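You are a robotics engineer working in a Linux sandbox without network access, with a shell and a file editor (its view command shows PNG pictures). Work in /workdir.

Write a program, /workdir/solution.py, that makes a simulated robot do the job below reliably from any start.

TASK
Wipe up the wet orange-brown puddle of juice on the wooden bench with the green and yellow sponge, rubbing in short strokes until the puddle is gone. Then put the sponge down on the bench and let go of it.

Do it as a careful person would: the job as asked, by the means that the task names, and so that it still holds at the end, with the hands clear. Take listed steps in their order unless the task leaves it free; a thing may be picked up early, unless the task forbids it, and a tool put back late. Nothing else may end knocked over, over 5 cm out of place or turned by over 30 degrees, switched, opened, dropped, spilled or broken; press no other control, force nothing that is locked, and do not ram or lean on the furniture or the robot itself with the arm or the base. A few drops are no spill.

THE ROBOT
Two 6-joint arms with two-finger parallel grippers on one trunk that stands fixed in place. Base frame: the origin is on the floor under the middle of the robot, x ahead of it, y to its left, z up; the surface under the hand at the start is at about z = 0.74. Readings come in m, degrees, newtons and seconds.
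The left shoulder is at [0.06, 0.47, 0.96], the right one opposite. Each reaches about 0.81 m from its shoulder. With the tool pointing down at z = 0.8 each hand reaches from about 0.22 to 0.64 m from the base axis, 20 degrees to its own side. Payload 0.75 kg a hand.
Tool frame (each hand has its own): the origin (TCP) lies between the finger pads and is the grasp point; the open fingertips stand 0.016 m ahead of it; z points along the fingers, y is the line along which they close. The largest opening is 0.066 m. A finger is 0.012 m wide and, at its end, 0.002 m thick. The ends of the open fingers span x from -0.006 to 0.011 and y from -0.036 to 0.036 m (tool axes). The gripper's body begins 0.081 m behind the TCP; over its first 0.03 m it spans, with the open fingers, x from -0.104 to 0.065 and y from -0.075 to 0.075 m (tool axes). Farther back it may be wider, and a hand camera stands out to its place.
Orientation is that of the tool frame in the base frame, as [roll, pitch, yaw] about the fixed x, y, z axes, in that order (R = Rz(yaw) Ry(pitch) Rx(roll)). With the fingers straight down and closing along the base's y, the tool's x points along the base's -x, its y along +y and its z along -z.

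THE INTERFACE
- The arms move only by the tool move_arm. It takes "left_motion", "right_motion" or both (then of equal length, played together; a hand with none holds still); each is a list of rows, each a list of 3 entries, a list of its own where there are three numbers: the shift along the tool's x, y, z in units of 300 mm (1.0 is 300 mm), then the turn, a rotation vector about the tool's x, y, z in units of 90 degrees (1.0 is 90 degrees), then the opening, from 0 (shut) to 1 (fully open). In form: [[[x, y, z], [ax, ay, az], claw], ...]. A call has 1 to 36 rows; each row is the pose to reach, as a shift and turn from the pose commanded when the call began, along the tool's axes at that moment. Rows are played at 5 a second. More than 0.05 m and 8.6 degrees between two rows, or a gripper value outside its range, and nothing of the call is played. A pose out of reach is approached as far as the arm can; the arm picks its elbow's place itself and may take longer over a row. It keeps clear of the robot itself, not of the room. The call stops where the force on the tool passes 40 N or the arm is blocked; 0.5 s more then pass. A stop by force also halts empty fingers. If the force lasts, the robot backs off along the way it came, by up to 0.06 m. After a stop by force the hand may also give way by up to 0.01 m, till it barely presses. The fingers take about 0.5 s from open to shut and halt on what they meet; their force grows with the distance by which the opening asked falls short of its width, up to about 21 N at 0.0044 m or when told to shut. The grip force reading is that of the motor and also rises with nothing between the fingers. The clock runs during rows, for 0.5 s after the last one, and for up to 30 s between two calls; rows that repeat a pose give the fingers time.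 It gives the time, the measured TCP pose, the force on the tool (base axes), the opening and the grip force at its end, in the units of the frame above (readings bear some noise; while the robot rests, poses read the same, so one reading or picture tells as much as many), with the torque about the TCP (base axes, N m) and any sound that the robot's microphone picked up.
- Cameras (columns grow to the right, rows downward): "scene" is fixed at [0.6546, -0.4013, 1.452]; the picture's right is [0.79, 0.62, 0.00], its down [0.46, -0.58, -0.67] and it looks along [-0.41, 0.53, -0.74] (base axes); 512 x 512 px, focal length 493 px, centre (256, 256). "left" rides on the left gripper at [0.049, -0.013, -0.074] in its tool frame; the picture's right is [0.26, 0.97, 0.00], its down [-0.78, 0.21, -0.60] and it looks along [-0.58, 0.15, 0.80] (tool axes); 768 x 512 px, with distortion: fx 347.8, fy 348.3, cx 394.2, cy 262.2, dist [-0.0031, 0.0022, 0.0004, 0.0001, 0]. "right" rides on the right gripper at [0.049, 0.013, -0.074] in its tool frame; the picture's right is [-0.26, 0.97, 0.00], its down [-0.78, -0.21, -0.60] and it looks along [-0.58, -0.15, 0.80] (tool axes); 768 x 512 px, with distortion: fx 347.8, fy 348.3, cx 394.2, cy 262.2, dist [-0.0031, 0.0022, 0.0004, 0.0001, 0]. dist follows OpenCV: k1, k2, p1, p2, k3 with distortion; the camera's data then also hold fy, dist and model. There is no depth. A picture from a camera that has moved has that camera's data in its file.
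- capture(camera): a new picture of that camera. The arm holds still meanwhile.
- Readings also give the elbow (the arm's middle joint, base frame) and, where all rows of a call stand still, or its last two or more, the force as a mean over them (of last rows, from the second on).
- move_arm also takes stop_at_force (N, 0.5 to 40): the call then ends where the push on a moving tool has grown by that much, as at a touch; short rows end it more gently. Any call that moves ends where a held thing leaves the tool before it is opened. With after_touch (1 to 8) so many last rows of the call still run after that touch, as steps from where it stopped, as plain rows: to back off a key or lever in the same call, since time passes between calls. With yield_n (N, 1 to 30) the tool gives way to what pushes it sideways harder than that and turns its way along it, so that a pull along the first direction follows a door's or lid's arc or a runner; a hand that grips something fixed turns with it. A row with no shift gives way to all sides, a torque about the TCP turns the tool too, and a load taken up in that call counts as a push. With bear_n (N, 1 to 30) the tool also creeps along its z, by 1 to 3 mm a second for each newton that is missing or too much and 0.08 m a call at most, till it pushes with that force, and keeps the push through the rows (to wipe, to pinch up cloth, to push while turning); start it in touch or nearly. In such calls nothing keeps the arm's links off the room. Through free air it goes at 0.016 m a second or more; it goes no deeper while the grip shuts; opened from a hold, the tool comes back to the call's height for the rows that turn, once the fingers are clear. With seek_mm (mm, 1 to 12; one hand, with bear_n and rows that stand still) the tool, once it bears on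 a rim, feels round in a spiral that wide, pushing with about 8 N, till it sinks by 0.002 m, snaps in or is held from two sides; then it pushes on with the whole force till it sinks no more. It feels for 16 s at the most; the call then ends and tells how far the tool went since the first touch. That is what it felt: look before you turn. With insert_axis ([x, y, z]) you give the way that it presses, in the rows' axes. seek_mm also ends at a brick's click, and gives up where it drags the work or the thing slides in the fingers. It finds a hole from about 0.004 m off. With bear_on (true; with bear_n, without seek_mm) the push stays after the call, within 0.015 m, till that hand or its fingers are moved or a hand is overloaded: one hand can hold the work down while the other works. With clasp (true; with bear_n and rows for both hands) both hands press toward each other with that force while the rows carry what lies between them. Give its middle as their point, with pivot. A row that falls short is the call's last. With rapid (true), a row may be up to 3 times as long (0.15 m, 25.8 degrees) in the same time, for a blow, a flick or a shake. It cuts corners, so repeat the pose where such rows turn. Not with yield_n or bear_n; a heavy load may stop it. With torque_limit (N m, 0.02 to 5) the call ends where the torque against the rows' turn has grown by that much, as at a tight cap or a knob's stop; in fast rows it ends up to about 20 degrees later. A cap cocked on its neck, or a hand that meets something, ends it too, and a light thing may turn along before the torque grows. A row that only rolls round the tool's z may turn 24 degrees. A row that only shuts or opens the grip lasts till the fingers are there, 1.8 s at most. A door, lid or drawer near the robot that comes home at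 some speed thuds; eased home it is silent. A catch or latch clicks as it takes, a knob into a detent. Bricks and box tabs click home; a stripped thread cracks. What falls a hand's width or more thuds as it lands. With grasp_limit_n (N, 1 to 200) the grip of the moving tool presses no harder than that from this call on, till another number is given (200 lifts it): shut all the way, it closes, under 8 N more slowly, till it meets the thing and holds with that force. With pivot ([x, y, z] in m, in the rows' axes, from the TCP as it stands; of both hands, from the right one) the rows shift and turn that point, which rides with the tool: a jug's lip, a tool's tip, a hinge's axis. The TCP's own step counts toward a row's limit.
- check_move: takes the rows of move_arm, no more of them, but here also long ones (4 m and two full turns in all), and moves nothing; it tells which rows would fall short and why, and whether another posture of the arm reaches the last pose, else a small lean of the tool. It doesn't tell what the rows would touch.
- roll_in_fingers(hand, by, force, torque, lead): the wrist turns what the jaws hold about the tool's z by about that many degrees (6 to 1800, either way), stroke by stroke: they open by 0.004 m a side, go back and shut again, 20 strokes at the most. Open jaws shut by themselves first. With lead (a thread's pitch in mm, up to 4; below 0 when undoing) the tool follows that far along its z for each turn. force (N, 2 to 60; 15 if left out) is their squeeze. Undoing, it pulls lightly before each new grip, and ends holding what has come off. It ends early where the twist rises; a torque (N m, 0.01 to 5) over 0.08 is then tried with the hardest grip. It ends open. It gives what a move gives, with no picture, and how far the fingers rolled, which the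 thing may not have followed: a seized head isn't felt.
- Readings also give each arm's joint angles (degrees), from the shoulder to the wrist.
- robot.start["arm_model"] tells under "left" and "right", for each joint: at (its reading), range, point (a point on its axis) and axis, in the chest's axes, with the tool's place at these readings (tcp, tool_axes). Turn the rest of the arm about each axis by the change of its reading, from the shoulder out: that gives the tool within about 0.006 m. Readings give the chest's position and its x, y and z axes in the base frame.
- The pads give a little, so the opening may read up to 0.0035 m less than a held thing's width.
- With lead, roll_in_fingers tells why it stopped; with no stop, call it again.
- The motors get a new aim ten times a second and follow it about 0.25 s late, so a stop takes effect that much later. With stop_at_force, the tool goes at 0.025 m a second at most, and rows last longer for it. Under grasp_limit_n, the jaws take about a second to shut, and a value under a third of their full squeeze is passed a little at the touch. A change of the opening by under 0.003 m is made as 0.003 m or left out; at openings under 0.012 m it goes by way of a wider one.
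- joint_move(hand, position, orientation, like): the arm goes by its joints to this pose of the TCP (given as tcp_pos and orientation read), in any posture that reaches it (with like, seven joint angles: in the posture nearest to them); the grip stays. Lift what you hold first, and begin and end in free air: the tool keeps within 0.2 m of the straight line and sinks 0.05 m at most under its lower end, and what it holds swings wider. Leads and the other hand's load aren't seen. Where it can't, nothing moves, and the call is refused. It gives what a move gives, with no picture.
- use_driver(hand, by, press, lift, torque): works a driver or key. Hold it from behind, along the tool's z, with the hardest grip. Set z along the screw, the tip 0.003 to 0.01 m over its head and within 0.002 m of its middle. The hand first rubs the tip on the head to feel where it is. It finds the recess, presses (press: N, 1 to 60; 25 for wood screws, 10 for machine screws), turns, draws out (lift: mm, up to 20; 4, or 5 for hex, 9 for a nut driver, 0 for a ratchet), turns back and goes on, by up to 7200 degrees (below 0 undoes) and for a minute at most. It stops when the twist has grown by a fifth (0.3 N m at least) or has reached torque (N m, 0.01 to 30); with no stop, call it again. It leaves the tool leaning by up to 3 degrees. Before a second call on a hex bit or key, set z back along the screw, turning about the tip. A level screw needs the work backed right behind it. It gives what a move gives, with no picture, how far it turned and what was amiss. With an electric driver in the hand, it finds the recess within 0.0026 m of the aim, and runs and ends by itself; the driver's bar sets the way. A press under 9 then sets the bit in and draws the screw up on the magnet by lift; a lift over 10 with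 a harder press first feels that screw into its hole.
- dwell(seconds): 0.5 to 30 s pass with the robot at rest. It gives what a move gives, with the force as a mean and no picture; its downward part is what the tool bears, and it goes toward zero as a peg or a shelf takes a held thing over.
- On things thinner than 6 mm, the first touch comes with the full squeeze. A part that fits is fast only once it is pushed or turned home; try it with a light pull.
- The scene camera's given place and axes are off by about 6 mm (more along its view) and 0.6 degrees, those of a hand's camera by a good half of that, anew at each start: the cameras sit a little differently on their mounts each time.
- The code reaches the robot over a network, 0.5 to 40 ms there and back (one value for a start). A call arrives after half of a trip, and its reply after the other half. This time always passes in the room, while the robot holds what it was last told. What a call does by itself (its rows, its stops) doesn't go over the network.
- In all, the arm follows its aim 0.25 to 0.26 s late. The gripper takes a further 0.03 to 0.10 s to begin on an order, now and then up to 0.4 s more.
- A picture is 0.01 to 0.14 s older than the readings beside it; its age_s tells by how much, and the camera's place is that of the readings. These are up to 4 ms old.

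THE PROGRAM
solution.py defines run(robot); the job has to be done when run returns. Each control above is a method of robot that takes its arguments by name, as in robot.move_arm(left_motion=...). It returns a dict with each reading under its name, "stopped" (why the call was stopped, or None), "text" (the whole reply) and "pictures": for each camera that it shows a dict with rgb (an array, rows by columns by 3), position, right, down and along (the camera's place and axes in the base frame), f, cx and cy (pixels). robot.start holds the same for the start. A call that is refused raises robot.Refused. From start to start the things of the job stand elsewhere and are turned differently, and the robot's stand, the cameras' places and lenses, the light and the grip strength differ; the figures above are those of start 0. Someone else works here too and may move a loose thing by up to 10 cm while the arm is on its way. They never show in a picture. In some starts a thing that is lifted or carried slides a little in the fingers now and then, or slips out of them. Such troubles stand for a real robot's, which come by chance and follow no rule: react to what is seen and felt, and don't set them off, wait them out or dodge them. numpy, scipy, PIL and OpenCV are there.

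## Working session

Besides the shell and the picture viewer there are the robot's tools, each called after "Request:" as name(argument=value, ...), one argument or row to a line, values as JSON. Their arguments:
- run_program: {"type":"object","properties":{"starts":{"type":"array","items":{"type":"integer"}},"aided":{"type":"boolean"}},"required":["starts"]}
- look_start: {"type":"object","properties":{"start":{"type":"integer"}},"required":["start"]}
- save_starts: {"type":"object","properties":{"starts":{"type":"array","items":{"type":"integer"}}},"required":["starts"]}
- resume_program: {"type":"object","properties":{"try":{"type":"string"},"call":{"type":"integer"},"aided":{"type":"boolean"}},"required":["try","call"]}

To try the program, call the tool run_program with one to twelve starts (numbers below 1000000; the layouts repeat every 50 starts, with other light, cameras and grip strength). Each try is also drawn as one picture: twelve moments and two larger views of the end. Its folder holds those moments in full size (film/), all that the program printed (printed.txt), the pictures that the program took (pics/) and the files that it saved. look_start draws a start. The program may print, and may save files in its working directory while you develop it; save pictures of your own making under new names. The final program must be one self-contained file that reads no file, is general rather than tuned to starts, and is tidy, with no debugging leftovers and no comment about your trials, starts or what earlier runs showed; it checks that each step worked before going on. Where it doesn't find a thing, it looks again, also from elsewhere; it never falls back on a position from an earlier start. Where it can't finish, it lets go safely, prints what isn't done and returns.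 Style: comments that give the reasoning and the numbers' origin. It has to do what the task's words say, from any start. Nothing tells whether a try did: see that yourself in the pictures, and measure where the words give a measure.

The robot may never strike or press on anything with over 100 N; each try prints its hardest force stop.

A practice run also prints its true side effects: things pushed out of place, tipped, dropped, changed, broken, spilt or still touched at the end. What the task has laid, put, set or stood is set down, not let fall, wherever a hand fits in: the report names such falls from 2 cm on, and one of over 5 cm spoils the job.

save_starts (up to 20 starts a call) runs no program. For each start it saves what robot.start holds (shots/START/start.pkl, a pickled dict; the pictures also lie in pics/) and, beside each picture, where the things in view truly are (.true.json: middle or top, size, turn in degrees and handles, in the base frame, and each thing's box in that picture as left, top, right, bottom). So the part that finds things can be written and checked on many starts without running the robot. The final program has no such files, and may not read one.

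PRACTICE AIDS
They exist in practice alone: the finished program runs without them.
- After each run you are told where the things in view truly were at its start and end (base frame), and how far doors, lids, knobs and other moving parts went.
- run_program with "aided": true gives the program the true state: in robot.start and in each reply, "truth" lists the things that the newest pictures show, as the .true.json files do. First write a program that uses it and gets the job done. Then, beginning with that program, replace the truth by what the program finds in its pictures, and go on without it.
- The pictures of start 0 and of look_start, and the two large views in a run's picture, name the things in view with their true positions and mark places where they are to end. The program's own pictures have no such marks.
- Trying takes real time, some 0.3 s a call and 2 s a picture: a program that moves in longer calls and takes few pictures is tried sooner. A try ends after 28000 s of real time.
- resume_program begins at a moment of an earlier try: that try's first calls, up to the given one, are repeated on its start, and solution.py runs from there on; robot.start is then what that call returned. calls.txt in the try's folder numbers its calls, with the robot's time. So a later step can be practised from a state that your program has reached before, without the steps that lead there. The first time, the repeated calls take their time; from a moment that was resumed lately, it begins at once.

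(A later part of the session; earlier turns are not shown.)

Request:
run_program(
  starts=[3,4,7,9,10,11,12,13],
)

```text
start 3: the program ran to its end; ended at 127 s after 109 calls; force stops 0; side effects: none; picture: runs/013_start3/film.png
truly, at the start (base frame, m): sponge middle [0.465, -0.123, 0.756]; work bench top [0.685, 0.37, 0.74], turned -90.0 degrees; right key socket middle [0.445, 0.296, 0.747], slid to -0.0 (shut 0.0, open 0.0); end key socket middle [0.464, 0.297, 0.747], slid to -0.0 (shut 0.0, open 0.0); page down key socket middle [0.483, 0.298, 0.747], slid to -0.0 (shut 0.0, open 0.0); page up key socket middle [0.501, 0.299, 0.747], slid to -0.0 (shut 0.0, open 0.0); left key socket middle [0.443, 0.334, 0.747], slid to -0.0 (shut 0.0, open 0.0); home key socket middle [0.52, 0.3, 0.747], slid to -0.0 (shut 0.0, open 0.0); backslash key socket middle [0.5, 0.322, 0.747], slid to -0.0 (shut 0.0, open 0.0); ctrl key socket middle [0.442, 0.353, 0.747], slid to -0.0 (shut 0.0, open 0.0); back key socket middle [0.519, 0.328, 0.747], slid to -0.0 (shut 0.0, open 0.0); fn key socket middle [0.441, 0.372, 0.747], slid to -0.0 (shut 0.0, open 0.0); alt key socket middle [0.44, 0.39, 0.747], slid to -0.0 (shut 0.0, open 0.0); comma key socket middle [0.458, 0.406, 0.747], slid to -0.0 (shut 0.0, open 0.0); switch stem middle [0.457, 0.425, 0.761], slid to -0.0 (shut 0.0, open 0.003); switch stem middle [0.456, 0.444, 0.761], slid to -0.0 (shut 0.0, open 0.003)
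truly, at the end (base frame, m): sponge middle [0.309, 0.018, 0.756]; work bench top [0.685, 0.37, 0.74], turned -90.0 degrees; ctrl key socket middle [0.442, 0.353, 0.747], slid to -0.0 (shut 0.0, open 0.0); left key socket middle [0.443, 0.334, 0.747], slid to -0.0 (shut 0.0, open 0.0); down key socket middle [0.444, 0.315, 0.747], slid to -0.0 (shut 0.0, open 0.0); right key socket middle [0.445, 0.296, 0.747], slid to -0.0 (shut 0.0, open 0.0); shift key socket middle [0.461, 0.342, 0.747], slid to -0.0 (shut 0.0, open 0.0); up key socket middle [0.463, 0.316, 0.747], slid to -0.0 (shut 0.0, open 0.0); end key socket middle [0.464, 0.297, 0.747], slid to -0.0 (shut 0.0, open 0.0); quote key socket middle [0.479, 0.359, 0.747], slid to -0.0 (shut 0.0, open 0.0); enter key socket middle [0.481, 0.328, 0.747], slid to -0.0 (shut 0.0, open 0.0); page down key socket middle [0.483, 0.298, 0.747], slid to -0.0 (shut 0.0, open 0.0); half-built keyboard middle [0.475, 0.44, 0.75], turned -87.0 degrees; close bracket key socket middle [0.499, 0.346, 0.747], slid to -0.0 (shut 0.0, open 0.0); letter keycap middle [0.471, 0.511, 0.768], turned -90.0 degrees; backslash key socket middle [0.5, 0.322, 0.747], slid to -0.0 (shut 0.0, open 0.0)
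truly, parts that move: right key socket slides from 0 (shut) to 0 (open) mm: -0 at the start, -0 to -0 on the way, -0 at the end; end key socket slides from 0 (shut) to 0 (open) mm: -0 at the start, -0 to -0 on the way, -0 at the end; page down key socket slides from 0 (shut) to 0 (open) mm: -0 at the start, -0 to -0 on the way, -0 at the end; page up key socket slides from 0 (shut) to 0 (open) mm: -0 at the start, -0 to -0 on the way, -0 at the end; left key socket slides from 0 (shut) to 0 (open) mm: -0 at the start, -0 to -0 on the way, -0 at the end; home key socket slides from 0 (shut) to 0 (open) mm: -0 at the start, -0 to -0 on the way, -0 at the end; backslash key socket slides from 0 (shut) to 0 (open) mm: -0 at the start, -0 to -0 on the way, -0 at the end; ctrl key socket slides from 0 (shut) to 0 (open) mm: -0 at the start, -0 to -0 on the way, -0 at the end

start 4: the program ran to its end; ended at 107 s after 74 calls; force stops 0; side effects: none; picture: runs/013_start4/film.png
truly, at the start (base frame, m): sponge middle [0.289, -0.04, 0.756]; work bench top [0.785, 0.37, 0.74], turned -90.0 degrees; right key socket middle [0.545, 0.296, 0.747], slid to -0.0 (shut 0.0, open 0.0); down key socket middle [0.544, 0.315, 0.747], slid to -0.0 (shut 0.0, open 0.0); left key socket middle [0.543, 0.334, 0.747], slid to -0.0 (shut 0.0, open 0.0); end key socket middle [0.564, 0.297, 0.747], slid to -0.0 (shut 0.0, open 0.0); ctrl key socket middle [0.542, 0.353, 0.747], slid to -0.0 (shut 0.0, open 0.0); up key socket middle [0.563, 0.316, 0.747], slid to -0.0 (shut 0.0, open 0.0); fn key socket middle [0.541, 0.371, 0.747], slid to -0.0 (shut 0.0, open 0.0); shift key socket middle [0.561, 0.342, 0.747], slid to -0.0 (shut 0.0, open 0.0); page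 down key socket middle [0.583, 0.298, 0.747], slid to -0.0 (shut 0.0, open 0.0); alt key socket middle [0.54, 0.39, 0.747], slid to -0.0 (shut 0.0, open 0.0); slash key socket middle [0.56, 0.368, 0.747], slid to -0.0 (shut 0.0, open 0.0); enter key socket middle [0.581, 0.328, 0.747], slid to -0.0 (shut 0.0, open 0.0); dot key socket middle [0.559, 0.387, 0.747], slid to -0.0 (shut 0.0, open 0.0); quote key socket middle [0.579, 0.359, 0.747], slid to -0.0 (shut 0.0, open 0.0)
truly, at the end (base frame, m): sponge middle [0.293, 0.02, 0.756]; fn key socket middle [0.541, 0.371, 0.747], slid to -0.0 (shut 0.0, open 0.0); ctrl key socket middle [0.542, 0.353, 0.747], slid to -0.0 (shut 0.0, open 0.0); alt key socket middle [0.54, 0.39, 0.747], slid to -0.0 (shut 0.0, open 0.0); left key socket middle [0.543, 0.334, 0.747], slid to -0.0 (shut 0.0, open 0.0); down key socket middle [0.544, 0.315, 0.747], slid to -0.0 (shut 0.0, open 0.0); right key socket middle [0.545, 0.296, 0.747], slid to -0.0 (shut 0.0, open 0.0); shift key socket middle [0.561, 0.342, 0.747], slid to -0.0 (shut 0.0, open 0.0); up key socket middle [0.563, 0.316, 0.747], slid to -0.0 (shut 0.0, open 0.0); end key socket middle [0.564, 0.297, 0.747], slid to -0.0 (shut 0.0, open 0.0); quote key socket middle [0.579, 0.359, 0.747], slid to -0.0 (shut 0.0, open 0.0); enter key socket middle [0.581, 0.328, 0.747], slid to -0.0 (shut 0.0, open 0.0); page down key socket middle [0.583, 0.298, 0.747], slid to -0.0 (shut 0.0, open 0.0); half-built keyboard middle [0.575, 0.44, 0.75], turned -87.0 degrees; open bracket key socket middle [0.598, 0.365, 0.747], slid to -0.0 (shut 0.0, open 0.0); close bracket key socket middle [0.599, 0.346, 0.747], slid to -0.0 (shut 0.0, open 0.0)
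truly, parts that move: right key socket slides from 0 (shut) to 0 (open) mm: -0 at the start, -0 to -0 on the way, -0 at the end; down key socket slides from 0 (shut) to 0 (open) mm: -0 at the start, -0 to -0 on the way, -0 at the end; left key socket slides from 0 (shut) to 0 (open) mm: -0 at the start, -0 to -0 on the way, -0 at the end; end key socket slides from 0 (shut) to 0 (open) mm: -0 at the start, -0 to -0 on the way, -0 at the end; ctrl key socket slides from 0 (shut) to 0 (open) mm: -0 at the start, -0 to -0 on the way, -0 at the end; up key socket slides from 0 (shut) to 0 (open) mm: -0 at the start, -0 to -0 on the way, -0 at the end; fn key socket slides from 0 (shut) to 0 (open) mm: -0 at the start, -0 to -0 on the way, -0 at the end; shift key socket slides from 0 (shut) to 0 (open) mm: -0 at the start, -0 to -0 on the way, -0 at the end

start 7: the program ran to its end; ended at 124 s after 105 calls; force stops 0; side effects: none; picture: runs/013_start7/film.png
truly, at the start (base frame, m): sponge middle [0.525, -0.107, 0.756]; work bench top [0.735, 0.37, 0.74], turned -90.0 degrees; right key socket middle [0.495, 0.296, 0.747], slid to -0.0 (shut 0.0, open 0.0); down key socket middle [0.494, 0.315, 0.747], slid to -0.0 (shut 0.0, open 0.0); end key socket middle [0.514, 0.297, 0.747], slid to -0.0 (shut 0.0, open 0.0); left key socket middle [0.493, 0.334, 0.747], slid to -0.0 (shut 0.0, open 0.0); up key socket middle [0.513, 0.316, 0.747], slid to -0.0 (shut 0.0, open 0.0); ctrl key socket middle [0.492, 0.353, 0.747], slid to -0.0 (shut 0.0, open 0.0); page down key socket middle [0.533, 0.298, 0.747], slid to -0.0 (shut 0.0, open 0.0); shift key socket middle [0.511, 0.342, 0.747], slid to -0.0 (shut 0.0, open 0.0); enter key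 socket middle [0.531, 0.328, 0.747], slid to -0.0 (shut 0.0, open 0.0); fn key socket middle [0.491, 0.372, 0.747], slid to -0.0 (shut 0.0, open 0.0); page up key socket middle [0.551, 0.299, 0.747], slid to -0.0 (shut 0.0, open 0.0); slash key socket middle [0.51, 0.368, 0.747], slid to -0.0 (shut 0.0, open 0.0); backslash key socket middle [0.55, 0.322, 0.747], slid to -0.0 (shut 0.0, open 0.0); alt key socket middle [0.49, 0.39, 0.747], slid to -0.0 (shut 0.0, open 0.0)
truly, at the end (base frame, m): sponge middle [0.306, 0.0, 0.756]; work bench top [0.735, 0.37, 0.74], turned -90.0 degrees; fn key socket middle [0.491, 0.372, 0.747], slid to -0.0 (shut 0.0, open 0.0); ctrl key socket middle [0.492, 0.353, 0.747], slid to -0.0 (shut 0.0, open 0.0); left key socket middle [0.493, 0.334, 0.747], slid to -0.0 (shut 0.0, open 0.0); down key socket middle [0.494, 0.315, 0.747], slid to -0.0 (shut 0.0, open 0.0); right key socket middle [0.495, 0.296, 0.747], slid to -0.0 (shut 0.0, open 0.0); slash key socket middle [0.51, 0.368, 0.747], slid to -0.0 (shut 0.0, open 0.0); dot key socket middle [0.509, 0.387, 0.747], slid to -0.0 (shut 0.0, open 0.0); shift key socket middle [0.511, 0.342, 0.747], slid to -0.0 (shut 0.0, open 0.0); up key socket middle [0.513, 0.316, 0.747], slid to -0.0 (shut 0.0, open 0.0); end key socket middle [0.514, 0.297, 0.747], slid to -0.0 (shut 0.0, open 0.0); semicolon key socket middle [0.528, 0.378, 0.747], slid to -0.0 (shut 0.0, open 0.0); quote key socket middle [0.529, 0.359, 0.747], slid to -0.0 (shut 0.0, open 0.0); enter key socket middle [0.531, 0.328, 0.747], slid to -0.0 (shut 0.0, open 0.0); page down key socket middle [0.533, 0.298, 0.747], slid to -0.0 (shut 0.0, open 0.0)
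truly, parts that move: right key socket slides from 0 (shut) to 0 (open) mm: -0 at the start, -0 to -0 on the way, -0 at the end; down key socket slides from 0 (shut) to 0 (open) mm: -0 at the start, -0 to -0 on the way, -0 at the end; end key socket slides from 0 (shut) to 0 (open) mm: -0 at the start, -0 to -0 on the way, -0 at the end; left key socket slides from 0 (shut) to 0 (open) mm: -0 at the start, -0 to -0 on the way, -0 at the end; up key socket slides from 0 (shut) to 0 (open) mm: -0 at the start, -0 to -0 on the way, -0 at the end; ctrl key socket slides from 0 (shut) to 0 (open) mm: -0 at the start, -0 to -0 on the way, -0 at the end; page down key socket slides from 0 (shut) to 0 (open) mm: -0 at the start, -0 to -0 on the way, -0 at the end; shift key socket slides from 0 (shut) to 0 (open) mm: -0 at the start, -0 to -0 on the way, -0 at the end

start 9: the program ran to its end; ended at 120 s after 104 calls; force stops 0; side effects: none; picture: runs/013_start9/film.png
truly, at the start (base frame, m): sponge middle [0.41, -0.17, 0.756]; work bench top [0.685, 0.37, 0.74], turned -90.0 degrees; right key socket middle [0.445, 0.296, 0.747], slid to -0.0 (shut 0.0, open 0.0); end key socket middle [0.464, 0.297, 0.747], slid to -0.0 (shut 0.0, open 0.0); down key socket middle [0.444, 0.315, 0.747], slid to -0.0 (shut 0.0, open 0.0); page down key socket middle [0.483, 0.298, 0.747], slid to -0.0 (shut 0.0, open 0.0); up key socket middle [0.463, 0.316, 0.747], slid to -0.0 (shut 0.0, open 0.0); left key socket middle [0.443, 0.334, 0.747], slid to -0.0 (shut 0.0, open 0.0); page up key socket middle [0.501, 0.299, 0.747], slid to -0.0 (shut 0.0, open 0.0); enter key socket middle [0.481, 0.328, 0.747], slid to -0.0 (shut 0.0, open 0.0); shift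 key socket middle [0.461, 0.342, 0.747], slid to -0.0 (shut 0.0, open 0.0); ctrl key socket middle [0.442, 0.353, 0.747], slid to -0.0 (shut 0.0, open 0.0); home key socket middle [0.52, 0.3, 0.747], slid to -0.0 (shut 0.0, open 0.0); backslash key socket middle [0.5, 0.322, 0.747], slid to -0.0 (shut 0.0, open 0.0); fn key socket middle [0.441, 0.372, 0.747], slid to -0.0 (shut 0.0, open 0.0); back key socket middle [0.519, 0.328, 0.747], slid to -0.0 (shut 0.0, open 0.0)
truly, at the end (base frame, m): sponge middle [0.303, -0.006, 0.756]; work bench top [0.685, 0.37, 0.74], turned -90.0 degrees; ctrl key socket middle [0.442, 0.353, 0.747], slid to -0.0 (shut 0.0, open 0.0); left key socket middle [0.443, 0.334, 0.747], slid to -0.0 (shut 0.0, open 0.0); down key socket middle [0.444, 0.315, 0.747], slid to -0.0 (shut 0.0, open 0.0); right key socket middle [0.445, 0.296, 0.747], slid to -0.0 (shut 0.0, open 0.0); slash key socket middle [0.46, 0.368, 0.747], slid to -0.0 (shut 0.0, open 0.0); shift key socket middle [0.461, 0.342, 0.747], slid to -0.0 (shut 0.0, open 0.0); up key socket middle [0.463, 0.316, 0.747], slid to -0.0 (shut 0.0, open 0.0); end key socket middle [0.464, 0.297, 0.747], slid to -0.0 (shut 0.0, open 0.0); quote key socket middle [0.479, 0.359, 0.747], slid to -0.0 (shut 0.0, open 0.0); enter key socket middle [0.481, 0.328, 0.747], slid to -0.0 (shut 0.0, open 0.0); page down key socket middle [0.483, 0.298, 0.747], slid to -0.0 (shut 0.0, open 0.0); half-built keyboard middle [0.475, 0.44, 0.75], turned -87.0 degrees; open bracket key socket middle [0.498, 0.365, 0.747], slid to -0.0 (shut 0.0, open 0.0); close bracket key socket middle [0.499, 0.346, 0.747], slid to -0.0 (shut 0.0, open 0.0)
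truly, parts that move: right key socket slides from 0 (shut) to 0 (open) mm: -0 at the start, -0 to -0 on the way, -0 at the end; end key socket slides from 0 (shut) to 0 (open) mm: -0 at the start, -0 to -0 on the way, -0 at the end; down key socket slides from 0 (shut) to 0 (open) mm: -0 at the start, -0 to -0 on the way, -0 at the end; page down key socket slides from 0 (shut) to 0 (open) mm: -0 at the start, -0 to -0 on the way, -0 at the end; up key socket slides from 0 (shut) to 0 (open) mm: -0 at the start, -0 to -0 on the way, -0 at the end; left key socket slides from 0 (shut) to 0 (open) mm: -0 at the start, -0 to -0 on the way, -0 at the end; page up key socket slides from 0 (shut) to 0 (open) mm: -0 at the start, -0 to -0 on the way, -0 at the end; enter key socket slides from 0 (shut) to 0 (open) mm: -0 at the start, -0 to -0 on the way, -0 at the end

start 10: the program ran to its end; ended at 79 s after 63 calls; force stops 0; side effects: none; picture: runs/013_start10/film.png
truly, at the start (base frame, m): sponge middle [0.288, -0.031, 0.756]; work bench top [0.685, 0.37, 0.74], turned -90.0 degrees; right key socket middle [0.445, 0.296, 0.747], slid to -0.0 (shut 0.0, open 0.0); end key socket middle [0.463, 0.297, 0.747], slid to -0.0 (shut 0.0, open 0.0); down key socket middle [0.444, 0.315, 0.747], slid to -0.0 (shut 0.0, open 0.0); up key socket middle [0.462, 0.316, 0.747], slid to -0.0 (shut 0.0, open 0.0); page down key socket middle [0.482, 0.298, 0.747], slid to -0.0 (shut 0.0, open 0.0); left key socket middle [0.443, 0.334, 0.747], slid to -0.0 (shut 0.0, open 0.0); page up key socket middle [0.501, 0.299, 0.747], slid to -0.0 (shut 0.0, open 0.0); enter key socket middle [0.481, 0.329, 0.747], slid to -0.0 (shut 0.0, open 0.0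); shift key socket middle [0.461, 0.342, 0.747], slid to -0.0 (shut 0.0, open 0.0); ctrl key socket middle [0.442, 0.353, 0.747], slid to -0.0 (shut 0.0, open 0.0); backslash key socket middle [0.5, 0.322, 0.747], slid to -0.0 (shut 0.0, open 0.0); home key socket middle [0.52, 0.3, 0.747], slid to -0.0 (shut 0.0, open 0.0); close bracket key socket middle [0.499, 0.346, 0.747], slid to -0.0 (shut 0.0, open 0.0); quote key socket middle [0.479, 0.359, 0.747], slid to -0.0 (shut 0.0, open 0.0)
truly, at the end (base frame, m): sponge middle [0.301, -0.009, 0.756]; work bench top [0.685, 0.37, 0.74], turned -90.0 degrees; fn key socket middle [0.441, 0.372, 0.747], slid to -0.0 (shut 0.0, open 0.0); ctrl key socket middle [0.442, 0.353, 0.747], slid to -0.0 (shut 0.0, open 0.0); left key socket middle [0.443, 0.334, 0.747], slid to -0.0 (shut 0.0, open 0.0); down key socket middle [0.444, 0.315, 0.747], slid to -0.0 (shut 0.0, open 0.0); right key socket middle [0.445, 0.296, 0.747], slid to -0.0 (shut 0.0, open 0.0); slash key socket middle [0.46, 0.368, 0.747], slid to -0.0 (shut 0.0, open 0.0); shift key socket middle [0.461, 0.342, 0.747], slid to -0.0 (shut 0.0, open 0.0); up key socket middle [0.462, 0.316, 0.747], slid to -0.0 (shut 0.0, open 0.0); end key socket middle [0.463, 0.297, 0.747], slid to -0.0 (shut 0.0, open 0.0); quote key socket middle [0.479, 0.359, 0.747], slid to -0.0 (shut 0.0, open 0.0); enter key socket middle [0.481, 0.329, 0.747], slid to -0.0 (shut 0.0, open 0.0); page down key socket middle [0.482, 0.298, 0.747], slid to -0.0 (shut 0.0, open 0.0); half-built keyboard middle [0.475, 0.44, 0.75], turned -87.0 degrees; close bracket key socket middle [0.499, 0.346, 0.747], slid to -0.0 (shut 0.0, open 0.0)
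truly, parts that move: right key socket slides from 0 (shut) to 0 (open) mm: -0 at the start, -0 to -0 on the way, -0 at the end; end key socket slides from 0 (shut) to 0 (open) mm: -0 at the start, -0 to -0 on the way, -0 at the end; down key socket slides from 0 (shut) to 0 (open) mm: -0 at the start, -0 to -0 on the way, -0 at the end; up key socket slides from 0 (shut) to 0 (open) mm: -0 at the start, -0 to -0 on the way, -0 at the end; page down key socket slides from 0 (shut) to 0 (open) mm: -0 at the start, -0 to -0 on the way, -0 at the end; left key socket slides from 0 (shut) to 0 (open) mm: -0 at the start, -0 to -0 on the way, -0 at the end; page up key socket slides from 0 (shut) to 0 (open) mm: -0 at the start, -0 to -0 on the way, -0 at the end; enter key socket slides from 0 (shut) to 0 (open) mm: -0 at the start, -0 to -0 on the way, -0 at the end

start 11: the program ran to its end; ended at 79 s after 62 calls; force stops 0; side effects: none; picture: runs/013_start11/film.png
truly, at the start (base frame, m): sponge middle [0.402, -0.01, 0.756]; work bench top [0.735, 0.37, 0.74], turned -90.0 degrees; left key socket middle [0.493, 0.334, 0.747], slid to -0.0 (shut 0.0, open 0.0); down key socket middle [0.494, 0.315, 0.747], slid to -0.0 (shut 0.0, open 0.0); ctrl key socket middle [0.492, 0.353, 0.747], slid to -0.0 (shut 0.0, open 0.0); right key socket middle [0.495, 0.296, 0.747], slid to -0.0 (shut 0.0, open 0.0); fn key socket middle [0.491, 0.372, 0.747], slid to -0.0 (shut 0.0, open 0.0); shift key socket middle [0.511, 0.342, 0.747], slid to -0.0 (shut 0.0, open 0.0); up key socket middle [0.512, 0.316, 0.747], slid to -0.0 (shut 0.0, open 0.0); slash key socket middle [0.51, 0.368, 0.747], slid to -0.0 (shut 0.0, open 0.0); alt key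 socket middle [0.49, 0.391, 0.747], slid to -0.0 (shut 0.0, open 0.0); end key socket middle [0.513, 0.297, 0.747], slid to -0.0 (shut 0.0, open 0.0); switch stem middle [0.507, 0.425, 0.761], slid to -0.0 (shut 0.0, open 0.003); enter key socket middle [0.531, 0.329, 0.747], slid to -0.0 (shut 0.0, open 0.0); dot key socket middle [0.509, 0.387, 0.747], slid to -0.0 (shut 0.0, open 0.0); switch stem middle [0.526, 0.416, 0.761], slid to -0.0 (shut 0.0, open 0.003)
truly, at the end (base frame, m): sponge middle [0.301, -0.006, 0.756]; work bench top [0.735, 0.37, 0.74], turned -90.0 degrees; ctrl key socket middle [0.492, 0.353, 0.747], slid to -0.0 (shut 0.0, open 0.0); left key socket middle [0.493, 0.334, 0.747], slid to -0.0 (shut 0.0, open 0.0); down key socket middle [0.494, 0.315, 0.747], slid to -0.0 (shut 0.0, open 0.0); right key socket middle [0.495, 0.296, 0.747], slid to -0.0 (shut 0.0, open 0.0); shift key socket middle [0.511, 0.342, 0.747], slid to -0.0 (shut 0.0, open 0.0); up key socket middle [0.512, 0.316, 0.747], slid to -0.0 (shut 0.0, open 0.0); end key socket middle [0.513, 0.297, 0.747], slid to -0.0 (shut 0.0, open 0.0); quote key socket middle [0.529, 0.359, 0.747], slid to -0.0 (shut 0.0, open 0.0); enter key socket middle [0.531, 0.329, 0.747], slid to -0.0 (shut 0.0, open 0.0); page down key socket middle [0.532, 0.298, 0.747], slid to -0.0 (shut 0.0, open 0.0); half-built keyboard middle [0.525, 0.44, 0.75], turned -87.0 degrees; open bracket key socket middle [0.548, 0.365, 0.747], slid to -0.0 (shut 0.0, open 0.0); close bracket key socket middle [0.549, 0.346, 0.747], slid to -0.0 (shut 0.0, open 0.0); backslash key socket middle [0.55, 0.322, 0.747], slid to -0.0 (shut 0.0, open 0.0)
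truly, parts that move: left key socket slides from 0 (shut) to 0 (open) mm: -0 at the start, -0 to -0 on the way, -0 at the end; down key socket slides from 0 (shut) to 0 (open) mm: -0 at the start, -0 to -0 on the way, -0 at the end; ctrl key socket slides from 0 (shut) to 0 (open) mm: -0 at the start, -0 to -0 on the way, -0 at the end; right key socket slides from 0 (shut) to 0 (open) mm: -0 at the start, -0 to -0 on the way, -0 at the end; fn key socket slides from 0 (shut) to 0 (open) mm: -0 at the start, -0 to -0 on the way, -0 at the end; shift key socket slides from 0 (shut) to 0 (open) mm: -0 at the start, -0 to -0 on the way, -0 at the end; up key socket slides from 0 (shut) to 0 (open) mm: -0 at the start, -0 to -0 on the way, -0 at the end; slash key socket slides from 0 (shut) to 0 (open) mm: -0 at the start, -0 to -0 on the way, -0 at the end
solution.py:265: RuntimeWarning: Mean of empty slice
  log('left', level, [int(s.sum() * 4) for s in spots], 'max %.3f' % np.nanmax(np.r_[0, red[distance_to(patch) < 0.012]]), 'mean %.3f' % np.nanmean(red[patch]), 'nan %.2f' % np.isnan(red[patch]).mean())  #DBG

start 12: the program ran to its end; ended at 120 s after 104 calls; force stops 0; side effects: none; picture: runs/013_start12/film.png
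truly, at the start (base frame, m): sponge middle [0.373, -0.222, 0.756]; work bench top [0.685, 0.32, 0.74], turned -90.0 degrees; right key socket middle [0.445, 0.246, 0.747], slid to -0.0 (shut 0.0, open 0.0); end key socket middle [0.464, 0.247, 0.747], slid to -0.0 (shut 0.0, open 0.0); page down key socket middle [0.483, 0.248, 0.747], slid to -0.0 (shut 0.0, open 0.0); page up key socket middle [0.501, 0.249, 0.747], slid to -0.0 (shut 0.0, open 0.0); home key socket middle [0.52, 0.25, 0.747], slid to -0.0 (shut 0.0, open 0.0); fn key socket middle [0.441, 0.322, 0.747], slid to -0.0 (shut 0.0, open 0.0); back key socket middle [0.519, 0.278, 0.747], slid to -0.0 (shut 0.0, open 0.0); alt key socket middle [0.44, 0.34, 0.747], slid to -0.0 (shut 0.0, open 0.0); switch stem middle [0.436, 0.409, 0.761], slid to -0.0 (shut 0.0, open 0.003); half-built keyboard middle [0.475, 0.39, 0.75], turned -87.0 degrees; dish cloth middle [0.711, -0.311, 0.741], its own corners [[0.556, -0.152, 0.741], [0.553, -0.455, 0.742], [0.857, -0.463, 0.741], [0.859, -0.161, 0.743]], 100% lying open; red key switch middle [0.598, 0.303, 0.749], turned -85.0 degrees; channel down button middle [0.735, -0.03, 0.757], slid to -0.0 (shut 0.0, open 0.002); brown key switch middle [0.63, 0.306, 0.749], turned -74.0 degrees
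truly, at the end (base frame, m): sponge middle [0.3, -0.046, 0.756]; left key socket middle [0.443, 0.284, 0.747], slid to -0.0 (shut 0.0, open 0.0); down key socket middle [0.444, 0.265, 0.747], slid to -0.0 (shut 0.0, open 0.0); shift key socket middle [0.461, 0.292, 0.747], slid to -0.0 (shut 0.0, open 0.0); right key socket middle [0.445, 0.246, 0.747], slid to -0.0 (shut 0.0, open 0.0); half-built keyboard middle [0.475, 0.39, 0.75], turned -87.0 degrees; up key socket middle [0.463, 0.266, 0.747], slid to -0.0 (shut 0.0, open 0.0); end key socket middle [0.464, 0.247, 0.747], slid to -0.0 (shut 0.0, open 0.0); enter key socket middle [0.481, 0.278, 0.747], slid to -0.0 (shut 0.0, open 0.0); page down key socket middle [0.483, 0.248, 0.747], slid to -0.0 (shut 0.0, open 0.0); backslash key socket middle [0.5, 0.272, 0.747], slid to -0.0 (shut 0.0, open 0.0); page up key socket middle [0.501, 0.249, 0.747], slid to -0.0 (shut 0.0, open 0.0); back key socket middle [0.519, 0.278, 0.747], slid to -0.0 (shut 0.0, open 0.0); home key socket middle [0.52, 0.25, 0.747], slid to -0.0 (shut 0.0, open 0.0); switch tray middle [0.61, 0.34, 0.749], turned -83.0 degrees
truly, parts that move: right key socket slides from 0 (shut) to 0 (open) mm: -0 at the start, -0 to -0 on the way, -0 at the end; end key socket slides from 0 (shut) to 0 (open) mm: -0 at the start, -0 to -0 on the way, -0 at the end; page down key socket slides from 0 (shut) to 0 (open) mm: -0 at the start, -0 to -0 on the way, -0 at the end; page up key socket slides from 0 (shut) to 0 (open) mm: -0 at the start, -0 to -0 on the way, -0 at the end; home key socket slides from 0 (shut) to 0 (open) mm: -0 at the start, -0 to -0 on the way, -0 at the end; fn key socket slides from 0 (shut) to 0 (open) mm: -0 at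 the start, -0 to -0 on the way, -0 at the end; back key socket slides from 0 (shut) to 0 (open) mm: -0 at the start, -0 to -0 on the way, -0 at the end; alt key socket slides from 0 (shut) to 0 (open) mm: -0 at the start, -0 to -0 on the way, -0 at the end

start 13: the program ran to its end; ended at 124 s after 109 calls; force stops 0; side effects: none; picture: runs/013_start13/film.png
truly, at the start (base frame, m): sponge middle [0.375, -0.118, 0.756]; work bench top [0.685, 0.37, 0.74], turned -90.0 degrees; right key socket middle [0.445, 0.296, 0.747], slid to -0.0 (shut 0.0, open 0.0); end key socket middle [0.463, 0.297, 0.747], slid to -0.0 (shut 0.0, open 0.0); down key socket middle [0.444, 0.315, 0.747], slid to -0.0 (shut 0.0, open 0.0); up key socket middle [0.462, 0.316, 0.747], slid to -0.0 (shut 0.0, open 0.0); page down key socket middle [0.482, 0.298, 0.747], slid to -0.0 (shut 0.0, open 0.0); left key socket middle [0.443, 0.334, 0.747], slid to -0.0 (shut 0.0, open 0.0); page up key socket middle [0.501, 0.299, 0.747], slid to -0.0 (shut 0.0, open 0.0); ctrl key socket middle [0.442, 0.353, 0.747], slid to -0.0 (shut 0.0, open 0.0); shift key socket middle [0.461, 0.342, 0.747], slid to -0.0 (shut 0.0, open 0.0); enter key socket middle [0.481, 0.329, 0.747], slid to -0.0 (shut 0.0, open 0.0); backslash key socket middle [0.5, 0.322, 0.747], slid to -0.0 (shut 0.0, open 0.0); home key socket middle [0.52, 0.3, 0.747], slid to -0.0 (shut 0.0, open 0.0); fn key socket middle [0.441, 0.372, 0.747], slid to -0.0 (shut 0.0, open 0.0); quote key socket middle [0.479, 0.359, 0.747], slid to -0.0 (shut 0.0, open 0.0)
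truly, at the end (base frame, m): sponge middle [0.302, -0.003, 0.756]; work bench top [0.685, 0.37, 0.74], turned -90.0 degrees; ctrl key socket middle [0.442, 0.353, 0.747], slid to -0.0 (shut 0.0, open 0.0); left key socket middle [0.443, 0.334, 0.747], slid to -0.0 (shut 0.0, open 0.0); down key socket middle [0.444, 0.315, 0.747], slid to -0.0 (shut 0.0, open 0.0); right key socket middle [0.445, 0.296, 0.747], slid to -0.0 (shut 0.0, open 0.0); shift key socket middle [0.461, 0.342, 0.747], slid to -0.0 (shut 0.0, open 0.0); up key socket middle [0.462, 0.316, 0.747], slid to -0.0 (shut 0.0, open 0.0); end key socket middle [0.463, 0.297, 0.747], slid to -0.0 (shut 0.0, open 0.0); quote key socket middle [0.479, 0.359, 0.747], slid to -0.0 (shut 0.0, open 0.0); enter key socket middle [0.481, 0.329, 0.747], slid to -0.0 (shut 0.0, open 0.0); page down key socket middle [0.482, 0.298, 0.747], slid to -0.0 (shut 0.0, open 0.0); half-built keyboard middle [0.475, 0.44, 0.75], turned -87.0 degrees; close bracket key socket middle [0.499, 0.346, 0.747], slid to -0.0 (shut 0.0, open 0.0); backslash key socket middle [0.5, 0.322, 0.747], slid to -0.0 (shut 0.0, open 0.0); page up key socket middle [0.501, 0.299, 0.747], slid to -0.0 (shut 0.0, open 0.0)
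truly, parts that move: right key socket slides from 0 (shut) to 0 (open) mm: -0 at the start, -0 to -0 on the way, -0 at the end; end key socket slides from 0 (shut) to 0 (open) mm: -0 at the start, -0 to -0 on the way, -0 at the end; down key socket slides from 0 (shut) to 0 (open) mm: -0 at the start, -0 to -0 on the way, -0 at the end; up key socket slides from 0 (shut) to 0 (open) mm: -0 at the start, -0 to -0 on the way, -0 at the end; page down key socket slides from 0 (shut) to 0 (open) mm: -0 at the start, -0 to -0 on the way, -0 at the end; left key socket slides from 0 (shut) to 0 (open) mm: -0 at the start, -0 to -0 on the way, -0 at the end; page up key socket slides from 0 (shut) to 0 (open) mm: -0 at the start, -0 to -0 on the way, -0 at the end; ctrl key socket slides from 0 (shut) to 0 (open) mm: -0 at the start, -0 to -0 on the way, -0 at the end
```

```bash
cd /workdir; ls; cat dev/sm.sh; wc dev/main.py; diff dev/main.py solution.py && echo same
```

```text
dev
pics
runs
shots
solution.py
start0
#!/bin/bash
# short summary of the logs of a run number
for d in $(ls -d /workdir/runs/$1_start* | sort -V); do echo "== $(basename $d) $(cat $d/printed.txt | head -c 300)"; grep -v "^  rub \|^  carry\|^  down\|^  diag\|^  mount\|^  touch\|^  hover\|^  shut\|^  open\|^  STOP.*held thing" $d/log.txt | sed 's/array//g; s/; the commanded.*//' | cut -c1-${2:-125}; done
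  708  3354 29199 dev/main.py
same
```

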